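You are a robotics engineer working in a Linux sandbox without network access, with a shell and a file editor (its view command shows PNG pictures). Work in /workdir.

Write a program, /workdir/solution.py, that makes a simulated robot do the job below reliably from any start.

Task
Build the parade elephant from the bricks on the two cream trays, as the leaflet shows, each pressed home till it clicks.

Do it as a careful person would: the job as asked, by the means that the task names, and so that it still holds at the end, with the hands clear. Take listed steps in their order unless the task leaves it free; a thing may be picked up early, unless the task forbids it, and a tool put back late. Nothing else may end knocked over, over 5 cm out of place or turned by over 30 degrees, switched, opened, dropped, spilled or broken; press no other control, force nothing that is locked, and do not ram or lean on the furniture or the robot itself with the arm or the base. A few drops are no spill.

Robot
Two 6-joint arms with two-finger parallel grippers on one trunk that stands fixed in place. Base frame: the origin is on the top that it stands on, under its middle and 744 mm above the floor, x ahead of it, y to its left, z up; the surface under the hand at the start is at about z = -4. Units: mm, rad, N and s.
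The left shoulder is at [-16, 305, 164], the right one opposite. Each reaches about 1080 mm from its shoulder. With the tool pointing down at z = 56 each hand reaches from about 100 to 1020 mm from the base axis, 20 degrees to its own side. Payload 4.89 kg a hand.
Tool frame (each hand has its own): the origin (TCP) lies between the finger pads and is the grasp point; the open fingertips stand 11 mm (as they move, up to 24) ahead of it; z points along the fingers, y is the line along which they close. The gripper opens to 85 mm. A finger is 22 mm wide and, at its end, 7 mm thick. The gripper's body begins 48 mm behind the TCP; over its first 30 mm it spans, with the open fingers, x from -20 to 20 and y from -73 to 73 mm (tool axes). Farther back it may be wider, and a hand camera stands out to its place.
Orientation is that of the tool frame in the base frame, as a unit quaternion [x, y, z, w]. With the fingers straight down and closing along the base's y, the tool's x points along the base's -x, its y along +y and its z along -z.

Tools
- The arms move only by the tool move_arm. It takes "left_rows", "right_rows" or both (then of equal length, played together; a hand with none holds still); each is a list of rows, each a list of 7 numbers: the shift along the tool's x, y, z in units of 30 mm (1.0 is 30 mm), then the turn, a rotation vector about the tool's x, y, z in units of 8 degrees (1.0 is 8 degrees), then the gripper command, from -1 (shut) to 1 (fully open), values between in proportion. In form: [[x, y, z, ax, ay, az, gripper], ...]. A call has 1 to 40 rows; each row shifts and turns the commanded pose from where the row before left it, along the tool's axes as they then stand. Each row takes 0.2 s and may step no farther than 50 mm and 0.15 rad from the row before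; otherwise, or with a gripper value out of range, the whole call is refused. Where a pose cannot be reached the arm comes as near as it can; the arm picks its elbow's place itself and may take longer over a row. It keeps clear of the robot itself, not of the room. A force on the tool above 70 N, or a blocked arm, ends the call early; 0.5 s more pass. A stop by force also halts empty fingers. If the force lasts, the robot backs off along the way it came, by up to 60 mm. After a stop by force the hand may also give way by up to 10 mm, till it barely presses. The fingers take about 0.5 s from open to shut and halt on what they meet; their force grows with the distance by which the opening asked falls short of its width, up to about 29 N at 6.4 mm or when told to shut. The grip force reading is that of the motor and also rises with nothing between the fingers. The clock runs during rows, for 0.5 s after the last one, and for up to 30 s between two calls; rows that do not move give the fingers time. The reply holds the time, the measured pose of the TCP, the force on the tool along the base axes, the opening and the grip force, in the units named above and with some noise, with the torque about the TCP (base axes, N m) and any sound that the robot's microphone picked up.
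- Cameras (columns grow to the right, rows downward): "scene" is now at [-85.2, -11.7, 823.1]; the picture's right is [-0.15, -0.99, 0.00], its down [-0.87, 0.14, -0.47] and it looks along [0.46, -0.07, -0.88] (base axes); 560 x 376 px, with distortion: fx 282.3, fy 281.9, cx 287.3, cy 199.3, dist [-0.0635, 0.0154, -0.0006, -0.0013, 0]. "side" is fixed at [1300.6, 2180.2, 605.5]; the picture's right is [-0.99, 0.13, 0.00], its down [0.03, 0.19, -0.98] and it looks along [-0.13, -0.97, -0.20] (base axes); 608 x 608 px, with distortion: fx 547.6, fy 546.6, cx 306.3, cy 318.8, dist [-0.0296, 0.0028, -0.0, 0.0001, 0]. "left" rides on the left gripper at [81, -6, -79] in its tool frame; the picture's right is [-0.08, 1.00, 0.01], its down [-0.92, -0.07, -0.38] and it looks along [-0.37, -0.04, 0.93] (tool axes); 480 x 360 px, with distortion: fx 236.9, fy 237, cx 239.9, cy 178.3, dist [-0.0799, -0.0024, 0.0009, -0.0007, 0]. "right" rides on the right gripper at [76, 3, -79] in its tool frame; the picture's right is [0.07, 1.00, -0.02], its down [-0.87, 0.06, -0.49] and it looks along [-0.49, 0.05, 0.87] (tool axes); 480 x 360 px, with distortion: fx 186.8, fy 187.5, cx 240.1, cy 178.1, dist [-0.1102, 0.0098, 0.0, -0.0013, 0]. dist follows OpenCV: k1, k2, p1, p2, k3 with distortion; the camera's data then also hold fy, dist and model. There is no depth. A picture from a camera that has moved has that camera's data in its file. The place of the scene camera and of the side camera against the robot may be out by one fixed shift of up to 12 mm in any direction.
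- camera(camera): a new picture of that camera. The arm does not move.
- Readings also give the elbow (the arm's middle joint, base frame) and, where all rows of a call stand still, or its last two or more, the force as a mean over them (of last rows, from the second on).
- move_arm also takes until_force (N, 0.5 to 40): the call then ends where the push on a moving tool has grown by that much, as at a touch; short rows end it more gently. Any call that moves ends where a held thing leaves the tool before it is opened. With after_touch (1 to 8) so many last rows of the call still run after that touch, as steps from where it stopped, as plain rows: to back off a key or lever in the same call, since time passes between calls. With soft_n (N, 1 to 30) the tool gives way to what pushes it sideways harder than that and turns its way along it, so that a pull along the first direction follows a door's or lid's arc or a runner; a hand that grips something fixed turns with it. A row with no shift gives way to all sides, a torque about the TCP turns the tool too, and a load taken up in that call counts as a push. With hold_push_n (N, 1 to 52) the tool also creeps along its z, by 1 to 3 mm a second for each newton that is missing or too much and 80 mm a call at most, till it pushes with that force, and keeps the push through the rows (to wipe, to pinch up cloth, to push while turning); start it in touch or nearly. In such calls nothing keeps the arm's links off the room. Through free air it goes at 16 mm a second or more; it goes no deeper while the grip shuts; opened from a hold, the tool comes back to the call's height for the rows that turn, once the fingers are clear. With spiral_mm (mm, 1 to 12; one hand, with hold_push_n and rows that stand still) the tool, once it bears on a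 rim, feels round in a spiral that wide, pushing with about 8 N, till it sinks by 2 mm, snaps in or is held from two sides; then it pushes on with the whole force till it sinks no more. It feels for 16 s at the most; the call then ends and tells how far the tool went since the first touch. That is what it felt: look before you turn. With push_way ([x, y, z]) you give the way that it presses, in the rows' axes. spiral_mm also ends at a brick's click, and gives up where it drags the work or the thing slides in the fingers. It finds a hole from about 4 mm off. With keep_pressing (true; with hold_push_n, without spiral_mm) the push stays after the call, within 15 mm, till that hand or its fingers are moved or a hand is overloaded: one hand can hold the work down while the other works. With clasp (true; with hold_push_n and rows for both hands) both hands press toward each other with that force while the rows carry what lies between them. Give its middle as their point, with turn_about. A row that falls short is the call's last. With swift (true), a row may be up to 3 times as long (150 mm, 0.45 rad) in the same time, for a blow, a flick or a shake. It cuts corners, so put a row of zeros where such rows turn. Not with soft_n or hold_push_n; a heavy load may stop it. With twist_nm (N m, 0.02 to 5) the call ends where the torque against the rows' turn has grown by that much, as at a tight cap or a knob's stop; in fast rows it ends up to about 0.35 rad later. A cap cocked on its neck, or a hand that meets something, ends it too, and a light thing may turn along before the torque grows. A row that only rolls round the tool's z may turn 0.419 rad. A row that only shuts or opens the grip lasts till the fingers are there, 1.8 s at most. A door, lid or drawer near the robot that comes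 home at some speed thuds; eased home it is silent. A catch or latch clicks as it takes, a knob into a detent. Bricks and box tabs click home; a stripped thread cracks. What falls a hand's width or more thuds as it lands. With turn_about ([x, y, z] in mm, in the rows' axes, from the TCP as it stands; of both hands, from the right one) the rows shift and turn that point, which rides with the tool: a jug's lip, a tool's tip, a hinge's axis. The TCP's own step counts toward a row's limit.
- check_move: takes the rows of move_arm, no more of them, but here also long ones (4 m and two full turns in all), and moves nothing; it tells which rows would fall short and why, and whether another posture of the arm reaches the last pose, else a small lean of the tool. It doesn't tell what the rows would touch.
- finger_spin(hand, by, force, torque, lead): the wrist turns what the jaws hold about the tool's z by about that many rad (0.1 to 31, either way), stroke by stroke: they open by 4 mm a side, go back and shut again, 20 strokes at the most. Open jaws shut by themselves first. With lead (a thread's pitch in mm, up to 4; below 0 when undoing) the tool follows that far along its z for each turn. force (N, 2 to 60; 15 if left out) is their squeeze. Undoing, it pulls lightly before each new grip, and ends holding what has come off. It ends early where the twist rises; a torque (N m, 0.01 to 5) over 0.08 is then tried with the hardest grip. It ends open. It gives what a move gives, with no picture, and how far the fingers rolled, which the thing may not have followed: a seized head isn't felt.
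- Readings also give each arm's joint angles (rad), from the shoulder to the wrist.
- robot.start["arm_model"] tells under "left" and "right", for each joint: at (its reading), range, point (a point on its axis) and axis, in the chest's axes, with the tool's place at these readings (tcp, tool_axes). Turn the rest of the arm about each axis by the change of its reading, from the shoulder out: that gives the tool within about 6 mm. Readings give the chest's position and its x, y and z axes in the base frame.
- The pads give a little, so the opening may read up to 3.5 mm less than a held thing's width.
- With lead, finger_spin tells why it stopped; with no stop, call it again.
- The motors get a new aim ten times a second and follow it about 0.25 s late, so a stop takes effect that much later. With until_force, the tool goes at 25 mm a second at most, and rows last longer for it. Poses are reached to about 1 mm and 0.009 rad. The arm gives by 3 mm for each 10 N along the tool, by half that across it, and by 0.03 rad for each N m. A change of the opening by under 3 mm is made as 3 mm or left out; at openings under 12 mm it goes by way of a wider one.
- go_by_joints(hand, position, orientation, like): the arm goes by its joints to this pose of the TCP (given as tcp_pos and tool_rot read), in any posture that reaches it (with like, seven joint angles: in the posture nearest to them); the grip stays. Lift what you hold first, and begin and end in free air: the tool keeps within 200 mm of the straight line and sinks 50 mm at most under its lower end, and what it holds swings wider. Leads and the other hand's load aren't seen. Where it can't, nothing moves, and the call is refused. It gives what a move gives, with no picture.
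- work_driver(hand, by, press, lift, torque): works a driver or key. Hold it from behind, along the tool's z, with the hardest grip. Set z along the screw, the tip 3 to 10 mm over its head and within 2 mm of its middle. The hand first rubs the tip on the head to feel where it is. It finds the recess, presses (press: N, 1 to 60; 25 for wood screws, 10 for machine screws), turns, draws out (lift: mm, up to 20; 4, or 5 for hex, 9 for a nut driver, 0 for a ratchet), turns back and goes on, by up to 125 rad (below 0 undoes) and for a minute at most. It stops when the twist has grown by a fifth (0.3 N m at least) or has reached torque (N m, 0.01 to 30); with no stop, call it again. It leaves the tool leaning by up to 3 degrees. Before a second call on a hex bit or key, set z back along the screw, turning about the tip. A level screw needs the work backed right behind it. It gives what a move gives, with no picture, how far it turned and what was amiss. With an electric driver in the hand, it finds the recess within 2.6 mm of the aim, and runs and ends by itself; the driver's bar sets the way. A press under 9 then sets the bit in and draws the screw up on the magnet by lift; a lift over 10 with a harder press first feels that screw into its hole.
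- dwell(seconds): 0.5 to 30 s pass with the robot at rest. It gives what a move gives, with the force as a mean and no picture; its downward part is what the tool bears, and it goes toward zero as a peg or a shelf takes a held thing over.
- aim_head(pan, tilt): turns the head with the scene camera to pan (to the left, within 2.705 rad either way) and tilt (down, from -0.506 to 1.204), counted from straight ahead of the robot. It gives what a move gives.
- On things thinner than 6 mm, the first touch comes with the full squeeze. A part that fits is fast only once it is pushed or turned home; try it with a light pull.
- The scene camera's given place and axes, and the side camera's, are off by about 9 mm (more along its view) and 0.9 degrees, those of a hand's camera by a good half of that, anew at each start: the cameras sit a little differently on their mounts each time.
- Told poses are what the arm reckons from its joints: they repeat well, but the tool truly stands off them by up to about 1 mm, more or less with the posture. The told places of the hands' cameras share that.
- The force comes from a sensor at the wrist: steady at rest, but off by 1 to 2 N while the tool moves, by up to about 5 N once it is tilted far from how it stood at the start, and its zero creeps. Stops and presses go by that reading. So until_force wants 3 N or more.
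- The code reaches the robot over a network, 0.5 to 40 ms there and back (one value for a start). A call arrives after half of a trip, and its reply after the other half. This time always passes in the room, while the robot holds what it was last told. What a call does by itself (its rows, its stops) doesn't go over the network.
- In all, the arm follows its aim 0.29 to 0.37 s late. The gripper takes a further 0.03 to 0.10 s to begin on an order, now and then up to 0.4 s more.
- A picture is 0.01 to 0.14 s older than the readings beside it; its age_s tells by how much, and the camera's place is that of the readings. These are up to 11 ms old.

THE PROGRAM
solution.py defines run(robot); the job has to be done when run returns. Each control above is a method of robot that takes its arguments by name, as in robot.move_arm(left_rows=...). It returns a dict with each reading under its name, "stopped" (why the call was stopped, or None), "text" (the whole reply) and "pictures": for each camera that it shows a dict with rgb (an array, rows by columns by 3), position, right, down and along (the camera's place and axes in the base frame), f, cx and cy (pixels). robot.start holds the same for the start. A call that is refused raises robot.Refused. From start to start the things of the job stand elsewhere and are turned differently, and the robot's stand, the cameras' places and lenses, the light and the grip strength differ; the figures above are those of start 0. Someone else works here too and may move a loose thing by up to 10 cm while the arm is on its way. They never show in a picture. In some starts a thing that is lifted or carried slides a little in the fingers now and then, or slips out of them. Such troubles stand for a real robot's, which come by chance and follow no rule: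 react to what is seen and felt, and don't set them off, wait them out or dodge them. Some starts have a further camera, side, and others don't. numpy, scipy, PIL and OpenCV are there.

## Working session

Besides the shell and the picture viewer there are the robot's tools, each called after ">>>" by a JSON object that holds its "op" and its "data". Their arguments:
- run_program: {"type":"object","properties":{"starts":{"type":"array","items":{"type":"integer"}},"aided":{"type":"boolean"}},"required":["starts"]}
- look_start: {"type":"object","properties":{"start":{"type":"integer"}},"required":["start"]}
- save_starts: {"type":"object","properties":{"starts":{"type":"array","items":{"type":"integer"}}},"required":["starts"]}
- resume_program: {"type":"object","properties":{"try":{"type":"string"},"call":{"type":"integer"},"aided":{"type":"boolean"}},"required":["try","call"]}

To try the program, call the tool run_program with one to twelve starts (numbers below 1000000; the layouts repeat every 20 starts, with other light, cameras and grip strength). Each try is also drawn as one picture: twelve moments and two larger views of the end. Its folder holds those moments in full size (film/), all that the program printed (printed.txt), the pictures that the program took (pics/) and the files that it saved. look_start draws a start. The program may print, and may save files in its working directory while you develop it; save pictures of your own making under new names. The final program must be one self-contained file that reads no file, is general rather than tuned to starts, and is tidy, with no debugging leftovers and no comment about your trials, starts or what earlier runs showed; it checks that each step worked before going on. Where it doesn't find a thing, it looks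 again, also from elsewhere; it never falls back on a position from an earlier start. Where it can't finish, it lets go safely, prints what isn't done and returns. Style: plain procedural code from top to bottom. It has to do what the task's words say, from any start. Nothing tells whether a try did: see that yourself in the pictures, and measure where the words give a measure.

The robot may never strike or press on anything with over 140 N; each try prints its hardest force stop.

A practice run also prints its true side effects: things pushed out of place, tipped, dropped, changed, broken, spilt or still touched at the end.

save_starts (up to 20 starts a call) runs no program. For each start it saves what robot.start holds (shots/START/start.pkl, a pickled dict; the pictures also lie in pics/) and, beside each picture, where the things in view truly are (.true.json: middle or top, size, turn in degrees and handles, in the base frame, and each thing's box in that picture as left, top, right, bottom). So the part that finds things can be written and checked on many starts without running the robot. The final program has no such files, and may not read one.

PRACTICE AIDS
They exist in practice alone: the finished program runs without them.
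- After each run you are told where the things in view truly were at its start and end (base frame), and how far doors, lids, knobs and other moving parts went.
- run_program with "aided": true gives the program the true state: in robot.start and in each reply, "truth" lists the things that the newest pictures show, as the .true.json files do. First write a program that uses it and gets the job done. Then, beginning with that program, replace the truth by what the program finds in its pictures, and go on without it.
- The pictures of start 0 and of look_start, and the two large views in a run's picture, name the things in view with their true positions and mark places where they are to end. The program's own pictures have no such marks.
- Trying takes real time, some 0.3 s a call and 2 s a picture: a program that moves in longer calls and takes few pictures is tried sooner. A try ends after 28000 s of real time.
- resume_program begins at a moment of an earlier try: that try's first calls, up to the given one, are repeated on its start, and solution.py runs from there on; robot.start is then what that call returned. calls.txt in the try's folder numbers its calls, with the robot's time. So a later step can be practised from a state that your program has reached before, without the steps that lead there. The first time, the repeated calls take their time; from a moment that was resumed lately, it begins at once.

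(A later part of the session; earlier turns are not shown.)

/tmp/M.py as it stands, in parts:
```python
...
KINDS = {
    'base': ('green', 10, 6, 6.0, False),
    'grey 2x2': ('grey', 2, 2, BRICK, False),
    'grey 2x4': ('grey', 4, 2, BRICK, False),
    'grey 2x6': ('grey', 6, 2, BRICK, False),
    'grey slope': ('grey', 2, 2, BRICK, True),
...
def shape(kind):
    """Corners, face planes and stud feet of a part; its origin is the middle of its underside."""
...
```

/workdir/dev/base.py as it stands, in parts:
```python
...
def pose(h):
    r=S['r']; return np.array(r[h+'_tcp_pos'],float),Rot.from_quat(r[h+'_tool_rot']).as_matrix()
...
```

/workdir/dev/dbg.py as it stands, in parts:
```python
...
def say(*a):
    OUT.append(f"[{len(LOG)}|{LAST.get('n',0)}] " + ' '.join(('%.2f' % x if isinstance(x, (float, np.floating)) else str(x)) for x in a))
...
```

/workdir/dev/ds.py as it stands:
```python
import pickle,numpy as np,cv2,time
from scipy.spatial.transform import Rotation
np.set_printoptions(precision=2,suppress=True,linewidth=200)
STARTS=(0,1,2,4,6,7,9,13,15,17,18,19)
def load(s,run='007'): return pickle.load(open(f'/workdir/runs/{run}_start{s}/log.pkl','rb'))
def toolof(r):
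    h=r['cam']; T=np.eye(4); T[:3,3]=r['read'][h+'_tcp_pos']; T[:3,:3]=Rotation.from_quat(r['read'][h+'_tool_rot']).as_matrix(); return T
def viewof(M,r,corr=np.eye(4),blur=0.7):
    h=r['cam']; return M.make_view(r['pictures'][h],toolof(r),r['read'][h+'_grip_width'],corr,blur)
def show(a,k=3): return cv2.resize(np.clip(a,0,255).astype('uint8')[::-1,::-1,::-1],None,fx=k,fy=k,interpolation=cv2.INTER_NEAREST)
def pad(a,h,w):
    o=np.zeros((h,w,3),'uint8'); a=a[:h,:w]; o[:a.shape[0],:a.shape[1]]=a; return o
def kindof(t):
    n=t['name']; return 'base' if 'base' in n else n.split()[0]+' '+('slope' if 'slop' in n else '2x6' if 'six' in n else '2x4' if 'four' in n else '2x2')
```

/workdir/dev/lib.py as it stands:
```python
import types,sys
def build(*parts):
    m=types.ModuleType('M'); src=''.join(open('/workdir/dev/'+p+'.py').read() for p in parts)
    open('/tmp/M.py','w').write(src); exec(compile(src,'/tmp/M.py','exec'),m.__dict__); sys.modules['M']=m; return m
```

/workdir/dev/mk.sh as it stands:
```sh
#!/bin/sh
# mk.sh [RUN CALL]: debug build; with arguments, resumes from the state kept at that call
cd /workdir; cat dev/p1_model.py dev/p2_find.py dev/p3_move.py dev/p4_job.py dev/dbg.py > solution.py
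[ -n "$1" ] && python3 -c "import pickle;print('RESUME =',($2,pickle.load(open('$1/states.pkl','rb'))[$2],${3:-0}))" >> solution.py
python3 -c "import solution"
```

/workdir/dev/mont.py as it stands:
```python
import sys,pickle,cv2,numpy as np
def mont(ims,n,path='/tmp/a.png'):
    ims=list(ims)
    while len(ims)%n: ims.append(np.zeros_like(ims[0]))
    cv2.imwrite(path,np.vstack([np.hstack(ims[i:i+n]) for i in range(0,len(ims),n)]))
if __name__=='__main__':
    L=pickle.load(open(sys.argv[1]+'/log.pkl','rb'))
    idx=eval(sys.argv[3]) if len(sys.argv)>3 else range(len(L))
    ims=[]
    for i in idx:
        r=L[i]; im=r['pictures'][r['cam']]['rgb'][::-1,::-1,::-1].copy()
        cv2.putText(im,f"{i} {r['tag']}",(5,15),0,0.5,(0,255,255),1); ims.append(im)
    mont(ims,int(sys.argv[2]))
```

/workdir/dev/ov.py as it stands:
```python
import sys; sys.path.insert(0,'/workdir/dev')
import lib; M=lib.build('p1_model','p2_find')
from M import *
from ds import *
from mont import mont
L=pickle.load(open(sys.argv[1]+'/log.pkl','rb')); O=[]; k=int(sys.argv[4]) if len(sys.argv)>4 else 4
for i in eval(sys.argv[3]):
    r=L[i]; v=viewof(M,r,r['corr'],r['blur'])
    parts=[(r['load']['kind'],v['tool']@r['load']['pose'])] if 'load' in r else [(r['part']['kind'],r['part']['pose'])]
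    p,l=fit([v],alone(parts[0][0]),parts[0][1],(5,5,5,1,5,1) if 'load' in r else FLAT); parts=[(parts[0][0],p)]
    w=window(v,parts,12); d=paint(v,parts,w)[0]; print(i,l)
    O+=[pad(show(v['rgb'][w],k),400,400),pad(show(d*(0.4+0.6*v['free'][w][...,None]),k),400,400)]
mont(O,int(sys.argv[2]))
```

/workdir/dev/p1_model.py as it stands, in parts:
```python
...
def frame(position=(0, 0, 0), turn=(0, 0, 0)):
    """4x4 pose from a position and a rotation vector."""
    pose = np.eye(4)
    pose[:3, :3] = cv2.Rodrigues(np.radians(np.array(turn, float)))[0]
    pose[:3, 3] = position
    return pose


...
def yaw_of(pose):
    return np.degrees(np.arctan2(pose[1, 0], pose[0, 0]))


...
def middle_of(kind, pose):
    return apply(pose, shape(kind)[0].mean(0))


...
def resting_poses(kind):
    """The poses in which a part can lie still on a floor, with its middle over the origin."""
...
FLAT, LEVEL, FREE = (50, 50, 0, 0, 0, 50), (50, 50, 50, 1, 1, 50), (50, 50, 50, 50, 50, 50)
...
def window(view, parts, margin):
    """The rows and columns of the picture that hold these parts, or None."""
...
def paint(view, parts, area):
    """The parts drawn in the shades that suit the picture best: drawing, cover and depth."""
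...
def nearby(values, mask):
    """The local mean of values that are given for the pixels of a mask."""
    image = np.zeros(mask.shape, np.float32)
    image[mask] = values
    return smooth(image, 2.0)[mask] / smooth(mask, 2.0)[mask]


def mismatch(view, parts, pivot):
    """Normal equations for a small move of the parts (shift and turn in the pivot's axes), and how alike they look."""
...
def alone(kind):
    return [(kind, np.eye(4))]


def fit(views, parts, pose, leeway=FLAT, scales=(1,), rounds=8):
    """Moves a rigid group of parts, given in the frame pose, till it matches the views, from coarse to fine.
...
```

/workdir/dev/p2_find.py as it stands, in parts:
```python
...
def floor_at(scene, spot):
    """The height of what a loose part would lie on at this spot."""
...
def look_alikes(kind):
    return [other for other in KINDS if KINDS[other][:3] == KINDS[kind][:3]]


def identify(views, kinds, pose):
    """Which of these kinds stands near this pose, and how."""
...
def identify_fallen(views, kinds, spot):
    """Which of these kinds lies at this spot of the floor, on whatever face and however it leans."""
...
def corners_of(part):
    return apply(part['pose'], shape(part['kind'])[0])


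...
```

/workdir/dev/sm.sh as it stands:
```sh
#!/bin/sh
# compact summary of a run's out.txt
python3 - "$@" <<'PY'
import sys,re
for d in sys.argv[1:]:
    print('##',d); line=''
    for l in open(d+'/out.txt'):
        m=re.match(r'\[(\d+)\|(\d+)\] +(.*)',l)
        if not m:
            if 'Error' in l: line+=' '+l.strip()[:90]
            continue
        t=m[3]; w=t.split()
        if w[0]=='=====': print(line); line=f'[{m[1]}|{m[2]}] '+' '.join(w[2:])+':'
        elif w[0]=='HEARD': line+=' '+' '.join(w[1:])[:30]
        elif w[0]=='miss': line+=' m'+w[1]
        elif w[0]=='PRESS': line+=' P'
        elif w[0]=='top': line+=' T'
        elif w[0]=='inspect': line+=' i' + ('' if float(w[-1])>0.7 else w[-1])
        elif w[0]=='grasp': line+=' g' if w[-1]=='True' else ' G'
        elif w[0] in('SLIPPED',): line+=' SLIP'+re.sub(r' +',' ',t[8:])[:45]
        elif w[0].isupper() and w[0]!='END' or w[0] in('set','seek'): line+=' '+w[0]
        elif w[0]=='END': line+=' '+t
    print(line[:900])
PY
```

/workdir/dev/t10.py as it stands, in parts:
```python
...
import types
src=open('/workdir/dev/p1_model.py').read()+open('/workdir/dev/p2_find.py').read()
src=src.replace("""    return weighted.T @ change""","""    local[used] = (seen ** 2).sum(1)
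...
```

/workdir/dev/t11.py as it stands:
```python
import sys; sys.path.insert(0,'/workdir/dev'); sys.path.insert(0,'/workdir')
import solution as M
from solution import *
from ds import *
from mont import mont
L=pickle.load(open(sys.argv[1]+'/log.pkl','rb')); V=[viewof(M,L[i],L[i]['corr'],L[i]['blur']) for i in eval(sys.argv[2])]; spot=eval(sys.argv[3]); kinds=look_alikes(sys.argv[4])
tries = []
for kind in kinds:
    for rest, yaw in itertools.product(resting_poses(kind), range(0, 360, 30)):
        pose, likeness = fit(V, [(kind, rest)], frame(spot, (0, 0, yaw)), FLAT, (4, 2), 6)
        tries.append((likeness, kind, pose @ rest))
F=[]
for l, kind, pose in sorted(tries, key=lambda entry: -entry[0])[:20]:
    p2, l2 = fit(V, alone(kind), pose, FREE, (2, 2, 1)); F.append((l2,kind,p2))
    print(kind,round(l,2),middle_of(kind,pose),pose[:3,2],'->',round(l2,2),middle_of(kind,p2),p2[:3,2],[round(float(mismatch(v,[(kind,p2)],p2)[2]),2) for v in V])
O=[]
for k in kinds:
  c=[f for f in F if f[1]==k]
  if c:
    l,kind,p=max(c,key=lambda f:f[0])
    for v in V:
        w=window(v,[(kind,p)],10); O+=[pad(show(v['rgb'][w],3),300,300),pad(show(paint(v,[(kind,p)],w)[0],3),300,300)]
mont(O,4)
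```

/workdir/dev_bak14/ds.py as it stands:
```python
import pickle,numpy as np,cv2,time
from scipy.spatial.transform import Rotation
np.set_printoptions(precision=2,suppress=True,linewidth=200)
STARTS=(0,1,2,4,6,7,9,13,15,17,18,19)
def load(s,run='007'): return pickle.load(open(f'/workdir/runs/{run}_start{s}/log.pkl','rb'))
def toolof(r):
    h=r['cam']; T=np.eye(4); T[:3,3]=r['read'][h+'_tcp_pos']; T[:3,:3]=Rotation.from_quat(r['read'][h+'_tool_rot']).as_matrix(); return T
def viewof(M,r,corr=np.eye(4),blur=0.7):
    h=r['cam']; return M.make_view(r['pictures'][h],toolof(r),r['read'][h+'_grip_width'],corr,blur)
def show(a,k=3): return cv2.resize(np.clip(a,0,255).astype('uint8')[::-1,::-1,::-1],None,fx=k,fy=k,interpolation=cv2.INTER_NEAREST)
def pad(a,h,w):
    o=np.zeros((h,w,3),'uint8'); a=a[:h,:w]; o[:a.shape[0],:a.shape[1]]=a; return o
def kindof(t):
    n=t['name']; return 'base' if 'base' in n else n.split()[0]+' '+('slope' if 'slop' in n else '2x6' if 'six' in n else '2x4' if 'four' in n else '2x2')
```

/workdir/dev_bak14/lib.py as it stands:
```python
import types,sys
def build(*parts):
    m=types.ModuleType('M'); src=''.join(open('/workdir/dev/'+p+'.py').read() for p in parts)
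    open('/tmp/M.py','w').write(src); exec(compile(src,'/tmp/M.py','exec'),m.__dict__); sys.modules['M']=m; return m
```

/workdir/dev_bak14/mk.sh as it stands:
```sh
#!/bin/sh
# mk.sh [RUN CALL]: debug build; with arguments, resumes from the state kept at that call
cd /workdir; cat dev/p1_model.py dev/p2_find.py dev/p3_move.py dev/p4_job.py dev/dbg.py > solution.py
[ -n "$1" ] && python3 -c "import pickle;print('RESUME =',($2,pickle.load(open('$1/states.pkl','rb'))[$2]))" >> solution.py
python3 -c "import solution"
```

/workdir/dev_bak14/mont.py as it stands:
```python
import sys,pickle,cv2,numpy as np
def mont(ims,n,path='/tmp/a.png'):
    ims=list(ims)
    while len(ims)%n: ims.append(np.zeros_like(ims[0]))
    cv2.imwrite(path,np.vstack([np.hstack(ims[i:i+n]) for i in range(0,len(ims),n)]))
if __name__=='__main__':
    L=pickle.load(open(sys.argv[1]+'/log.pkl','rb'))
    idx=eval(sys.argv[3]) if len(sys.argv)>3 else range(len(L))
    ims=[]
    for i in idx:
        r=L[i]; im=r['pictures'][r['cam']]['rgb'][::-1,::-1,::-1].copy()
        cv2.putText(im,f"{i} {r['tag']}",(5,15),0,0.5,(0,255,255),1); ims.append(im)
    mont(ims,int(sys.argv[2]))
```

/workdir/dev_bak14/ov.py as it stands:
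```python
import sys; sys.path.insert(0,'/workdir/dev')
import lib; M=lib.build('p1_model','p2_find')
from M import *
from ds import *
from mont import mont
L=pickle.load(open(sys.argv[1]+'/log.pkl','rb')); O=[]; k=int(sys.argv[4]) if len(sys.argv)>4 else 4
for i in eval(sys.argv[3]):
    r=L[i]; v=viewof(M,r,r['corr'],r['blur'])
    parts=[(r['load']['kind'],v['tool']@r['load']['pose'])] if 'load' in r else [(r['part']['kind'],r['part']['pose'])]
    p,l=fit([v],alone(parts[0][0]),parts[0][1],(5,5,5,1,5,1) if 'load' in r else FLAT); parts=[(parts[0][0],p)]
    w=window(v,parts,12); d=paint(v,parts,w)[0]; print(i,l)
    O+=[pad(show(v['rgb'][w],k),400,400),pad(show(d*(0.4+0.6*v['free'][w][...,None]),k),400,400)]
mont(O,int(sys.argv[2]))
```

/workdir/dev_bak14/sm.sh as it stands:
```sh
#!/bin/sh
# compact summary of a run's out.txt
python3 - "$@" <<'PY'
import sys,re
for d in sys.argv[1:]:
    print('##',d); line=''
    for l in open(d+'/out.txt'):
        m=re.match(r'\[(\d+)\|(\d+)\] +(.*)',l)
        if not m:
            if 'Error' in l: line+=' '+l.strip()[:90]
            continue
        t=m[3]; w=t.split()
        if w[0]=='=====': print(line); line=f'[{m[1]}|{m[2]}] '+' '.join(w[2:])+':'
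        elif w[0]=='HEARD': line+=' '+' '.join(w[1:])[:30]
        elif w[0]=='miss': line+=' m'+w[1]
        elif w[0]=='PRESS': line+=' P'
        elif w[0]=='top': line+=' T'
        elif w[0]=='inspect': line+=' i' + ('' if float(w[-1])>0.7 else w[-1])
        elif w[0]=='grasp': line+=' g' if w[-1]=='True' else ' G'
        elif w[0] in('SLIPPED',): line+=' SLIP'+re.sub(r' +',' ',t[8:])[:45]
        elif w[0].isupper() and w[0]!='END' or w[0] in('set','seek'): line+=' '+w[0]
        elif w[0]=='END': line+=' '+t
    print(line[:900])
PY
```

View /tmp/a.png

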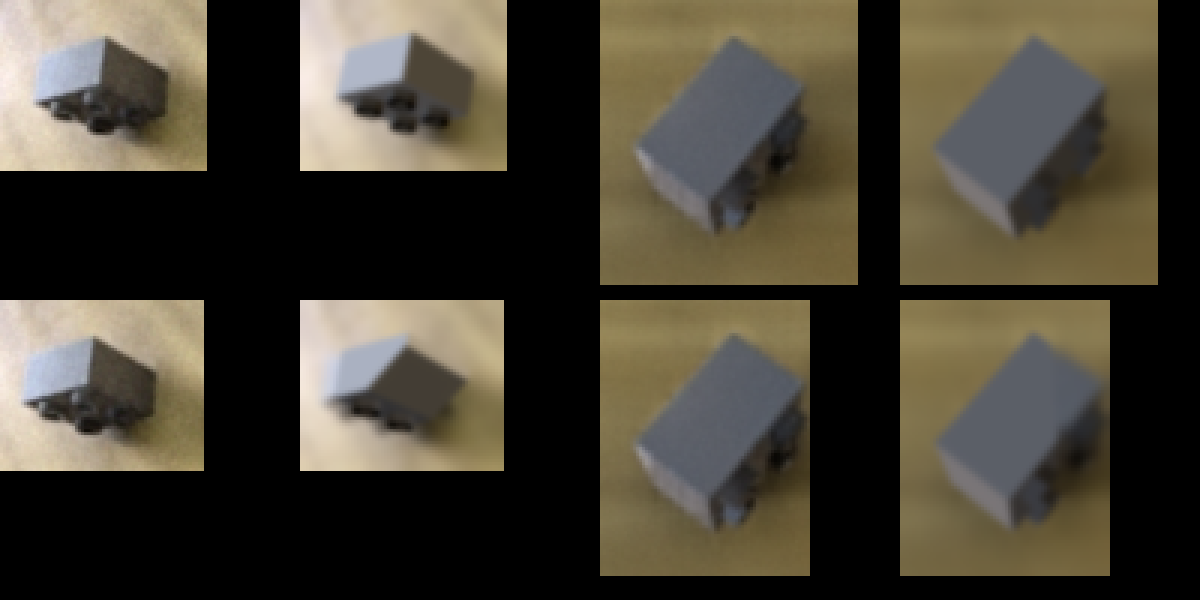

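```bash
cd /workdir && python3 - <<'EOF'
s=open('dev/t11.py').read()
s=s.replace("[round(float(mismatch(v,[(kind,p2)],p2)[2]),2) for v in V])","[res(v,kind,p2) for v in V])")
s=s.replace("tries = []\n","""tries = []
def res(v,kind,p):
    p,l=fit([v],alone(kind),p,(.2,.2,.2,.2,.2,.2))
    area=window(v,[(kinds[0],frame(spot,(0,0,y))@r) for r in resting_poses(kinds[0]) for y in (0,45,90,135)],5)
    e=((paint(v,[(kind,p)],area)[0]-v['rgb'][area])**2).sum(-1); e=nearby(e[v['free'][area]],v['free'][area])
    return round(float(l),2),round(float(np.sqrt(e).mean()),2),round(float(np.log(e).mean()),3)
""")
s=s.replace("print(kind,round(l,2),middle_of(kind,pose),pose[:3,2],'->',","print(kind,round(l,2),'->',")
open('dev/t11.py','w').write(s)
EOF
python3 dev/t11.py runs/014_start0 "[70,71]" "(152,-90,-3.9)" "grey 2x2"
```

```text
grey 2x2 0.83 -> 0.64 [155.53 -90.5   12.97] [-0.69 -0.72  0.03] [(0.84, 11.39, 4.3), (0.83, 4.6, 2.161)]
grey 2x2 0.83 -> 0.64 [155.54 -90.5   12.97] [-0.69 -0.72  0.03] [(0.84, 11.38, 4.298), (0.83, 4.6, 2.161)]
grey slope 0.83 -> 0.66 [157.67 -89.38  10.3 ] [-0.68 -0.73 -0.02] [(0.51, 16.09, 4.623), (0.82, 3.97, 2.051)]
grey 2x2 0.83 -> 0.65 [155.42 -90.55  13.22] [-0.69 -0.72  0.03] [(0.84, 11.39, 4.299), (0.83, 4.62, 2.168)]
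grey 2x2 0.83 -> 0.65 [155.41 -90.54  13.23] [-0.69 -0.72  0.03] [(0.84, 11.39, 4.299), (0.83, 4.62, 2.168)]
grey 2x2 0.81 -> 0.65 [154.45 -91.14  14.1 ] [ 0.69  0.72 -0.08] [(0.76, 13.47, 4.459), (0.76, 5.22, 2.296)]
grey 2x2 0.81 -> 0.65 [154.46 -91.14  14.09] [ 0.69  0.72 -0.08] [(0.76, 13.47, 4.459), (0.76, 5.22, 2.296)]
grey slope 0.8 -> 0.63 [153.53 -91.4   14.5 ] [ 0.69  0.72 -0.07] [(0.76, 13.36, 4.418), (0.72, 4.85, 2.191)]
grey 2x2 0.78 -> 0.65 [154.45 -91.13  14.09] [ 0.69  0.72 -0.08] [(0.76, 13.44, 4.455), (0.76, 5.22, 2.297)]
grey 2x2 0.78 -> 0.65 [154.45 -91.13  14.09] [ 0.69  0.72 -0.08] [(0.76, 13.44, 4.455), (0.76, 5.22, 2.297)]
grey slope 0.78 -> 0.59 [155.4  -91.35  11.51] [ 0.69  0.72 -0.03] [(0.49, 15.27, 4.556), (0.78, 4.64, 2.165)]
grey slope 0.78 -> 0.6 [155.37 -91.35  11.56] [ 0.69  0.72 -0.03] [(0.5, 15.21, 4.554), (0.77, 4.67, 2.169)]
grey slope 0.77 -> 0.61 [155.66 -90.22  13.66] [-0.7  -0.71  0.05] [(0.78, 11.79, 4.342), (0.63, 6.23, 2.439)]
grey slope 0.74 -> 0.61 [155.58 -90.08  13.8 ] [-0.7  -0.71  0.05] [(0.79, 11.73, 4.333), (0.64, 6.21, 2.437)]
grey slope 0.73 -> 0.51 [156.01 -90.4   14.59] [0.69 0.72 0.07] [(0.56, 14.7, 4.461), (0.74, 4.08, 2.081)]
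grey slope 0.72 -> 0.62 [157.15 -89.59  11.3 ] [-0.69 -0.73 -0.  ] [(0.47, 16.91, 4.678), (0.82, 4.02, 2.064)]
grey slope 0.72 -> 0.47 [153.39 -93.36  12.32] [-0.14 -0.98  0.13] [(0.55, 15.58, 4.57), (0.43, 6.38, 2.509)]
grey slope 0.7 -> 0.63 [153.53 -91.41  14.5 ] [ 0.69  0.72 -0.07] [(0.76, 13.33, 4.414), (0.72, 4.85, 2.191)]
grey slope 0.69 -> 0.41 [153.66 -91.22  14.04] [ 0.29 -0.94 -0.16] [(0.56, 15.18, 4.514), (0.27, 9.19, 2.919)]
grey slope 0.69 -> 0.47 [154.07 -92.85   9.83] [-1.   -0.07  0.02] [(0.47, 14.21, 4.51), (0.49, 6.18, 2.483)]
```

```bash
cd /workdir && cat > dev/ed.py <<'EOF'
class F:
    def __init__(s,n): s.p='/workdir/dev/'+n+'.py'; s.s=open(s.p).read()
    def __enter__(s): return s
    def __exit__(s,t,*a):
        if t is None: open(s.p,'w').write(s.s)
    def between(s,a,b,new):
        i=s.s.index(a); j=s.s.index(b,i) if b else len(s.s); s.s=s.s[:i]+new+s.s[j:]
    def rep(s,a,b):
        assert s.s.count(a)==1,(a,s.s.count(a)); s.s=s.s.replace(a,b)
EOF
cd dev && python3 - <<'EOF'
from ed import F
with F('p2_find') as f:
    f.rep("""        pose, likeness = fit(views, alone(kind), pose, FREE, (2, 2, 1))
""","""        pose = fit(views, alone(kind), pose, FREE, (2, 2, 1))[0]
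        likeness = np.mean([fit([view], alone(kind), pose, [0.2] * 6)[1] for view in views])
""")
with F('p4_job') as f:
    f.between("                upright = frame((*pose[:2, 3], floor_at","                say('inspect'","""                found = other
                if other is part and len(views) == 2:
                    found = identify_fallen(views, look_alikes(kind), (*spot, floor_at(scene, spot)))
                    say('FALLEN', found['kind'], middle_of(found['kind'], found['pose']), found['pose'][:3, 2], found['likeness'])
                    pose = found['pose']
                upright = frame((*pose[:2, 3], floor_at(scene, pose[:2, 3])), (0, 0, yaw_of(pose)))
                if found is other or np.abs(corners_of(found) - corners_of(dict(found, pose=upright))).max() < 2.5:
                    found = identify(views[-1:], look_alikes(kind), upright)
""")
    f.rep("""        elif part['kind'] == kind:
""","""        elif part['kind'] == kind or part['pose'][2, 2] < UPRIGHT:
""")
    f.rep("part['pose'][2, 2] > 0.8","part['pose'][2, 2] > UPRIGHT")
    f.rep("# where to seek a part","""# the least cosine of a part's lean at which it counts as standing on its underside
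UPRIGHT = 0.8
# where to seek a part""")
EOF
cd ..; dev/mk.sh runs/014_start0 386 400
```

```text
(no output)
```

>>> {"op": "resume_program", "data": {"try": "014_start0", "call": 400, "aided": true}}

```text
start 0: the program ran to its end; ended at 1353 s after 596 calls; force stops 0; side effects: none; picture: runs/015_start0/film.png
truly, at the start (base frame, mm): green base plate middle [304.0, -105.0, 1.0], turned -11.0 degrees; grey two-by-two brick middle [223.0, 271.0, 12.0], turned 7.0 degrees; grey two-by-two brick middle [436.0, 178.0, 12.0], turned 153.0 degrees; grey two-by-two brick middle [203.0, -395.0, 12.0], turned -5.0 degrees; grey two-by-two brick middle [363.0, 72.0, 12.0], turned -31.0 degrees; grey two-by-two brick middle [431.0, -382.0, 12.0], turned 32.0 degrees; grey two-by-two brick middle [341.0, 289.0, 12.0], turned -154.0 degrees; grey two-by-six brick middle [379.0, -464.0, 12.0], turned 112.0 degrees; grey two-by-two brick middle [42.0, 73.0, 8.0], turned -4.0 degrees; red two-by-four brick middle [335.0, -281.0, 12.0], turned 37.0 degrees; grey two-by-two sloped brick middle [217.0, -317.0, 12.0], turned -179.0 degrees; grey two-by-four brick middle [434.0, 263.0, 12.0], turned -174.0 degrees; pink two-by-two sloped brick middle [242.0, -434.0, 12.0], turned -135.0 degrees; pink two-by-two sloped brick middle [361.0, -352.0, 12.0], turned -4.0 degrees; grey two-by-two sloped brick middle [237.0, 131.0, 12.0], turned 128.0 degrees; yellow two-by-two brick middle [351.0, 147.0, 12.0], turned -8.0 degrees
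truly, at the end (base frame, mm): green base plate middle [314.0, -107.0, 1.0], turned -10.0 degrees; grey two-by-two brick middle [298.0, -104.0, 33.0], turned -10.0 degrees; grey two-by-two brick middle [361.0, -115.0, 14.0], turned 170.0 degrees; grey two-by-two brick middle [251.0, -96.0, 33.0], turned -10.0 degrees; grey two-by-two brick middle [251.0, -96.0, 14.0], turned -100.0 degrees; grey two-by-two brick middle [298.0, -104.0, 14.0], turned -10.0 degrees; grey two-by-two brick middle [361.0, -115.0, 33.0], turned -100.0 degrees; grey two-by-six brick middle [330.0, -110.0, 53.0], turned 170.0 degrees; grey two-by-two brick middle [251.0, -96.0, 53.0], turned -10.0 degrees; red two-by-four brick middle [330.0, -110.0, 72.0], turned 80.0 degrees; grey two-by-two sloped brick middle [251.0, -96.0, 91.0], turned 170.0 degrees; grey two-by-four brick middle [267.0, -99.0, 72.0], turned 170.0 degrees; pink two-by-two sloped brick middle [285.0, -86.0, 91.0], turned 80.0 degrees; pink two-by-two sloped brick middle [280.0, -117.0, 91.0], turned -100.0 degrees; grey two-by-two sloped brick middle [361.0, -115.0, 72.0], turned -10.0 degrees; yellow two-by-two brick middle [330.0, -110.0, 91.0], turned -100.0 degrees
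```

```bash
cd /workdir; dev/sm.sh runs/015_start0; head -24 runs/015_start0/out.txt | cut -c1-160; grep "  plate" runs/015_start0/out.txt | awk '{print $(NF-1)}' | sort -n | head -3; grep "  held" runs/015_start0/out.txt | awk '{print $NF}' | sort -n | head -5 | xargs; dev/mk.sh
```

```text
## runs/015_start0

[0|400] grey 2x2 4 0 2: i0.31 FALLEN i0.36 SURVEY i0.20 FALLEN i G set i g m0.37 click P T
[19|521] grey 2x6 -1 0 2: i g m0.53 click P T T
[23|551] red 2x4 -1 0 3: i g SLIP[-0.3 0.63 4.69 0.01 -0.1 -0.78] 0.64 m0.11 click P T
[27|576] grey 2x4 3 0 3: i g m0.30 click P T T
[31|606] grey slope -3 0 3: i g seek seek seek set BY i g m0.49 click P T
[44|699] pink slope 2 -1 4: i0.11 FALLEN i0.14 SURVEY i G set i g m0.11 click P T
[62|790] pink slope 2 1 4: i g m0.67 click P T
[66|815] yellow 2x2 -1 0 4: i g m0.54 click P T
[70|842] grey slope 4 0 4: i G set i g m2.07 m1.72 m1.92 SLIP[ 1.45 0.77 -3.23 0.02 -2.81 -0.37] 0.61 m1.14 click P T
[79|897] orange plate -1 0 5: i G set i g m0.28 click P T
[85|967] red plate 2 0 5: i g m0.23 click P T END time 1352.80 cpu 138.36
[0|400] ===== 4 grey 2x2 4 0 2
[1|403] inspect grey slope [38.75 70.01 86.58] 0.31
[2|412] FALLEN grey slope [36.66 60.08 23.02] [ 0.03  1.   -0.02] 0.36
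[2|412] inspect grey slope [ 36.43  51.4  -68.23] 0.36
[12|446] SURVEY [('grey 2x6', [382.0, -462.0]), ('grey 2x4', [436.0, 260.0]), ('orange plate', [296.0, -354.0]), ('red 2x4', [336.0, -280.0]), ('grey slope', [2
[13|449] inspect grey slope [155.48 -90.73   7.8 ] 0.20
[14|458] FALLEN grey 2x2 [156.89 -90.15  11.26] [-0.69 -0.73 -0.02] 0.82
[14|458] inspect grey 2x2 [163.49 -83.18 -99.27] 0.82
[14|485] grasp (180, 0, np.float64(11.800000000000004), 5, -15, np.float64(19.2)) False
[15|487]   pre [ 0.96  0.26 -0.   -0.    0.   -0.31] 0.85
[15|490]   gripped 31.60 [ 0.14 -0.26 -0.21 -0.11 -0.02 -0.1 ]
[15|493] set down [ 289.22  216.91   29.27  -43.29 -118.94  -22.54] -13.67 20.00
[15|494]    at [-1.68  0.65 -0.36 -0.11 -0.07 -0.12]
[16|499] inspect grey 2x2 [277.5  226.82 -41.15] 0.79
[16|500] grasp (0, 0, 6.5, 5, 0, np.float64(50.0)) True
[17|502]   pre [-0.11 -0.58 -0.   -0.    0.   -0.37] 0.75
[17|505]   gripped 31.60 [-0.91  0.63  0.37  0.28 -0.23 -0.19]
[18|509]   held [ 0.43 -0.99 -0.   -0.05  0.26  1.4 ] 0.68
[18|509]      slip [ 0.54 -0.98 -0.07 -0.05  0.78  1.39] 0.68
[18|509]   plate [-4.21 -0.16  0.05] 0.74 0.00
[18|513]   touch [0.37 0.32 3.6 ] 0 [ 0.1 -0.1  1.4]
[19|514]   held [ 0.26 -0.96 -0.01 -0.05  0.15  1.08] 0.64
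[19|514]      slip [ 0.62 -0.93 -0.37 -0.07  0.55  1.11] 0.63
[19|514]   plate [ 0.11 -0.04  0.08] 0.72 0.00
0.54
0.58
0.65
0.40 0.41 0.41 0.41 0.45
```

```bash
cd /workdir && grep -E "^\[(34|7[6-9])\|" runs/015_start0/out.txt | cut -c1-120 | grep -v "   slip"; grep "  plate" runs/015_start0/out.txt | awk '$(NF-1)<0.66'; grep calib runs/014_start0/out.txt; rm -f /tmp/a.png; python3 dev/ov.py runs/015_start0 4 "[17,33,75,76]" 4
```

```text
[34|619]   held [ 0.51 -0.9  -0.02 -0.06  0.12  0.97] 0.41
[76|881]   held [-1.38 -0.58 -0.01  0.01 -0.32 -0.15] 0.53
[76|881]   plate [-0.6   0.39  0.11] 0.72 0.00
[76|881]   miss 2.07 [ 1.42 -1.3   3.5 ] True
[76|883]   touch [0.27 0.14 3.3 ] 0 [-0.8  0.1 -0.4]
[77|884]   held [-1.37 -0.23 -0.01  0.01 -0.35 -0.33] 0.52
[77|884]   plate [-1.14  0.59  0.44] 0.71 0.00
[77|884]   miss 1.72 [ 1.4  -0.61  3.3 ] True
[77|886]   touch [ 0.45 -0.25  3.31] 0 [-1.  -0.3  0. ]
[78|887]   held [-1.29 -0.33 -0.01  0.01 -0.34 -0.28] 0.52
[78|887]   plate [-1.06  0.07  0.46] 0.72 0.00
[78|887]   miss 1.92 [ 1.42 -0.95  3.31] True
[78|889]   touch [ 0.17 -0.11  3.3 ] 0 [-0.9  0.3 -0.4]
[79|890]   held [-0.87  0.05 -0.01  0.01 -0.35 -0.3 ] 0.47
[79|890]   SLIPPED [ 1.45  0.77 -3.23  0.02 -2.81 -0.37] 0.61
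[79|890]   plate [-1.16  0.28  0.52] 0.73 0.00
[79|890]   miss 1.14 [-0.96  0.16  6.54] True
[79|891] HEARD click
[79|891]   PRESS grey slope (0, 0) [-1.07 -0.12  3.54] 1 [-0.9 -0.1  1.3]
[79|896]   top -6 0 [ 0.78 -0.73  0.12 -0.12 -0.11 -0.36] 12.40 1
[79|897] ===== 9 orange plate -1 0 5
[27|569]   plate [ 0.03  0.12 -0.01] 0.65 0.00
[30|591]   plate [-1.43  1.17 -1.91] 0.58 0.00
[31|596]   plate [-0.01  0.12 -0.16] 0.54 0.00
[6|22] calib 5 0.11 [ 304.18 -104.47   -5.38    0.      0.    167.71]
[6|26] calibrated [ 4.87  0.04 -2.74 -0.5  -0.51  0.98] -3.96 1.20
[12|46] calib 5 0.09 [ 304.18 -104.21   -5.49    0.      0.    169.58]
[12|50] calibrated [ 7.23  5.01 -4.78 -0.18  0.48 -0.8 ] -3.46 1.00
17 0.6843645572662354
33 0.4136849641799927
75 0.3973023295402527
76 0.40701887011528015
```

View /tmp/a.png

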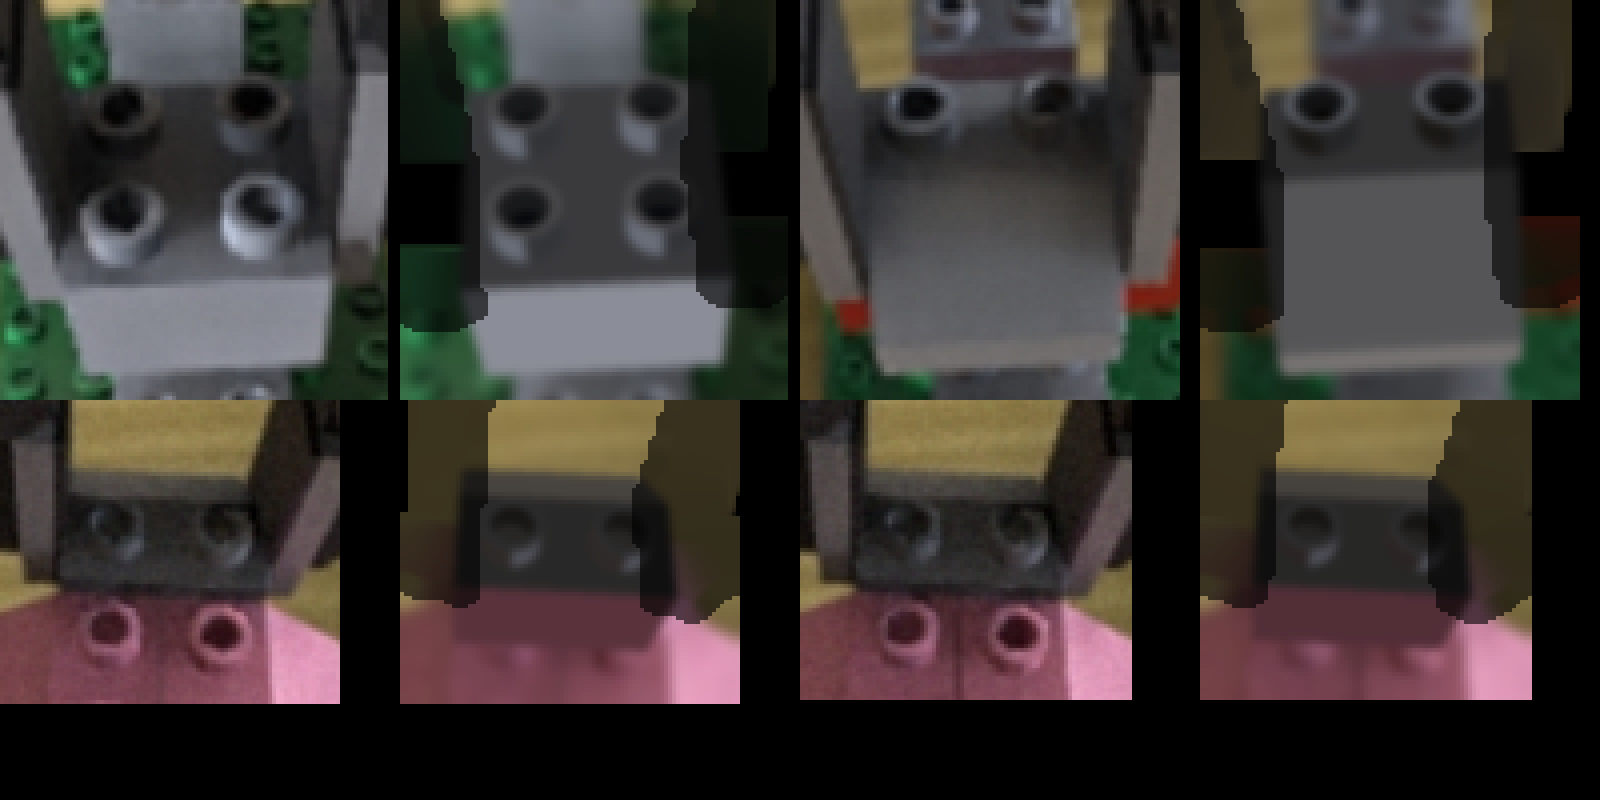

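```bash
cd /workdir && cat > dev/t12.py <<'EOF'
import sys; sys.path.insert(0,'/workdir/dev')
import lib; M=lib.build('p1_model','p2_find')
from M import *
from ds import *
D=[]
for run,s in (('014',4),('015',0),('014',7),('014',19)):
    for r in load(s,run):
        if r['tag']=='inspect' and r['part']['likeness']>0.7 and r['part']['pose'][0,3]>150: D.append((viewof(M,r,r['corr'],r['blur']),r['part']))
def score(sel):
    M.shape.cache_clear(); a=[fit([v],alone(p['kind']),p['pose'])[1] for v,p in D if sel in p['kind']][:25]; return len(a),round(np.mean(a),4)
for lip in (3,4,5,6,6.4,7,8): M.SLOPE_LIP=lip; print('lip',lip,score('slope'))
for h in (5.4,6.4,7.4,9.6):
    for k in ('red plate','orange plate'): M.KINDS[k]=M.KINDS[k][:3]+(h,False)
    print('thin',h,score('plate'))
EOF
python3 dev/t12.py
```

```text
lip 3 (25, np.float64(0.7897))
lip 4 (25, np.float64(0.7964))
lip 5 (25, np.float64(0.8016))
lip 6 (25, np.float64(0.8058))
lip 6.4 (25, np.float64(0.8067))
lip 7 (25, np.float64(0.8074))
lip 8 (25, np.float64(0.806))
thin 5.4 (5, np.float64(0.875))
thin 6.4 (5, np.float64(0.8712))
thin 7.4 (5, np.float64(0.8631))
thin 9.6 (5, np.float64(0.8205))
```

```bash
cd /workdir/dev && ls && wc -l p*.py dbg.py && cat mk.sh sm.sh ed.py dbg.py
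```

```text
base.py
cal007.pkl
dbg.py
ds.py
ed.py
geo.py
lib.py
mk.sh
mont.py
ov.py
p1_model.py
p2_find.py
p3_move.py
p4_job.py
sm.sh
t1.py
t10.py
t11.py
t12.py
t2.py
t3.py
t4.py
t5.py
t6.py
t7.py
t8.py
t9.py
tr.py
x1.py
  371 p1_model.py
  155 p2_find.py
  142 p3_move.py
  618 p4_job.py
   51 dbg.py
 1337 total
#!/bin/sh
# mk.sh [RUN CALL]: debug build; with arguments, resumes from the state kept at that call
cd /workdir; cat dev/p1_model.py dev/p2_find.py dev/p3_move.py dev/p4_job.py dev/dbg.py > solution.py
[ -n "$1" ] && python3 -c "import pickle;print('RESUME =',($2,pickle.load(open('$1/states.pkl','rb'))[$2],${3:-0}))" >> solution.py
python3 -c "import solution"
#!/bin/sh
# compact summary of a run's out.txt
python3 - "$@" <<'PY'
import sys,re
for d in sys.argv[1:]:
    print('##',d); line=''
    for l in open(d+'/out.txt'):
        m=re.match(r'\[(\d+)\|(\d+)\] +(.*)',l)
        if not m:
            if 'Error' in l: line+=' '+l.strip()[:90]
            continue
        t=m[3]; w=t.split()
        if w[0]=='=====': print(line); line=f'[{m[1]}|{m[2]}] '+' '.join(w[2:])+':'
        elif w[0]=='HEARD': line+=' '+' '.join(w[1:])[:30]
        elif w[0]=='miss': line+=' m'+w[1]
        elif w[0]=='PRESS': line+=' P'
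        elif w[0]=='top': line+=' T'
        elif w[0]=='inspect': line+=' i' + ('' if float(w[-1])>0.7 else w[-1])
        elif w[0]=='grasp': line+=' g' if w[-1]=='True' else ' G'
        elif w[0] in('SLIPPED',): line+=' SLIP'+re.sub(r' +',' ',t[8:])[:45]
        elif w[0].isupper() and w[0]!='END' or w[0] in('set','seek'): line+=' '+w[0]
        elif w[0]=='END': line+=' '+t
    print(line[:900])
PY
class F:
    def __init__(s,n): s.p='/workdir/dev/'+n+'.py'; s.s=open(s.p).read()
    def __enter__(s): return s
    def __exit__(s,t,*a):
        if t is None: open(s.p,'w').write(s.s)
    def between(s,a,b,new):
        i=s.s.index(a); j=s.s.index(b,i) if b else len(s.s); s.s=s.s[:i]+new+s.s[j:]
    def rep(s,a,b):
        assert s.s.count(a)==1,(a,s.s.count(a)); s.s=s.s.replace(a,b)

# ---- debugging wrapper (not part of the final program)
import pickle, traceback, time as _time
np.set_printoptions(precision=2, suppress=True, linewidth=200)
LOG, OUT, LAST = [], [], {}
def say(*a):
    OUT.append(f"[{len(LOG)}|{LAST.get('n',0)}] " + ' '.join(('%.2f' % x if isinstance(x, (float, np.floating)) else str(x)) for x in a))
def six(T): return np.r_[T[:3, 3], turn_of(T)]
class Spy:
    def __init__(s, r): s.r = r; s.start = r.start; s.Refused = r.Refused; LAST['read'] = r.start; LAST['n'] = 0
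    def go_by_joints(s, **k): LAST['n'] += 1; say('BY JOINTS'); return s.r.go_by_joints(**k)
    def check_move(s, **k): LAST['n'] += 1; return s.r.check_move(**k)
    def move_arm(s, **k):
        LAST['n'] += 1
        r = s.r.move_arm(**k); LAST['read'] = r
        if r.get('heard'): say('HEARD', r['heard'])
        if r['stopped'] and 'until_force' not in k: say('STOPPED', r['stopped'][:250])
        return r
    def camera(s, camera):
        LAST['n'] += 1
        r = s.r.camera(camera=camera); LAST['truth'] = r.get('truth')
        LOG.append(dict(r, cam=camera, tag='', n=LAST['n'], read={k: v for k, v in LAST['read'].items() if k not in ('pictures', 'arm_model', 'truth', 'text')}))
        return r
_look = look
def look(arm):
    v = _look(arm); LOG[-1]['corr'] = arm['correction']; LOG[-1]['blur'] = arm['blur']; v['id'] = len(LOG) - 1; return v
def tag(name, **k):
    LOG[-1]['tag'] = name; LOG[-1].update(k)
STATES = {}
def keep(scene):
    robots = [a.pop('robot') for a in scene['arms']]
    STATES[LAST['n']] = pickle.dumps(scene)
    for a, r in zip(scene['arms'], robots): a['robot'] = r
RESUME = None
def resumed(robot):
    LAST['n'] = RESUME[0]
    scene = pickle.loads(RESUME[1])
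    for a in scene['arms']:
        a['robot'] = robot
        if RESUME[2]: note(a, robot.start); a['aim'] = a['tool']
    for p in scene['loose']: p.setdefault('tries', 0)
    if RESUME[2]: LAST['n'] = RESUME[2]
    if 'before' in globals(): before(scene)
    build(scene)
_run = run
def run(robot):
    t = _time.process_time()
    try: (resumed if RESUME else _run)(Spy(robot))
    except Exception: say(traceback.format_exc()); print(traceback.format_exc()[-600:])
    say('END time', LAST['read']['time'], 'cpu', _time.process_time() - t)
    pickle.dump(LOG, open('log.pkl', 'wb')); pickle.dump(STATES, open('states.pkl', 'wb')); open('out.txt', 'w').write('\n'.join(OUT) + '\n')
```

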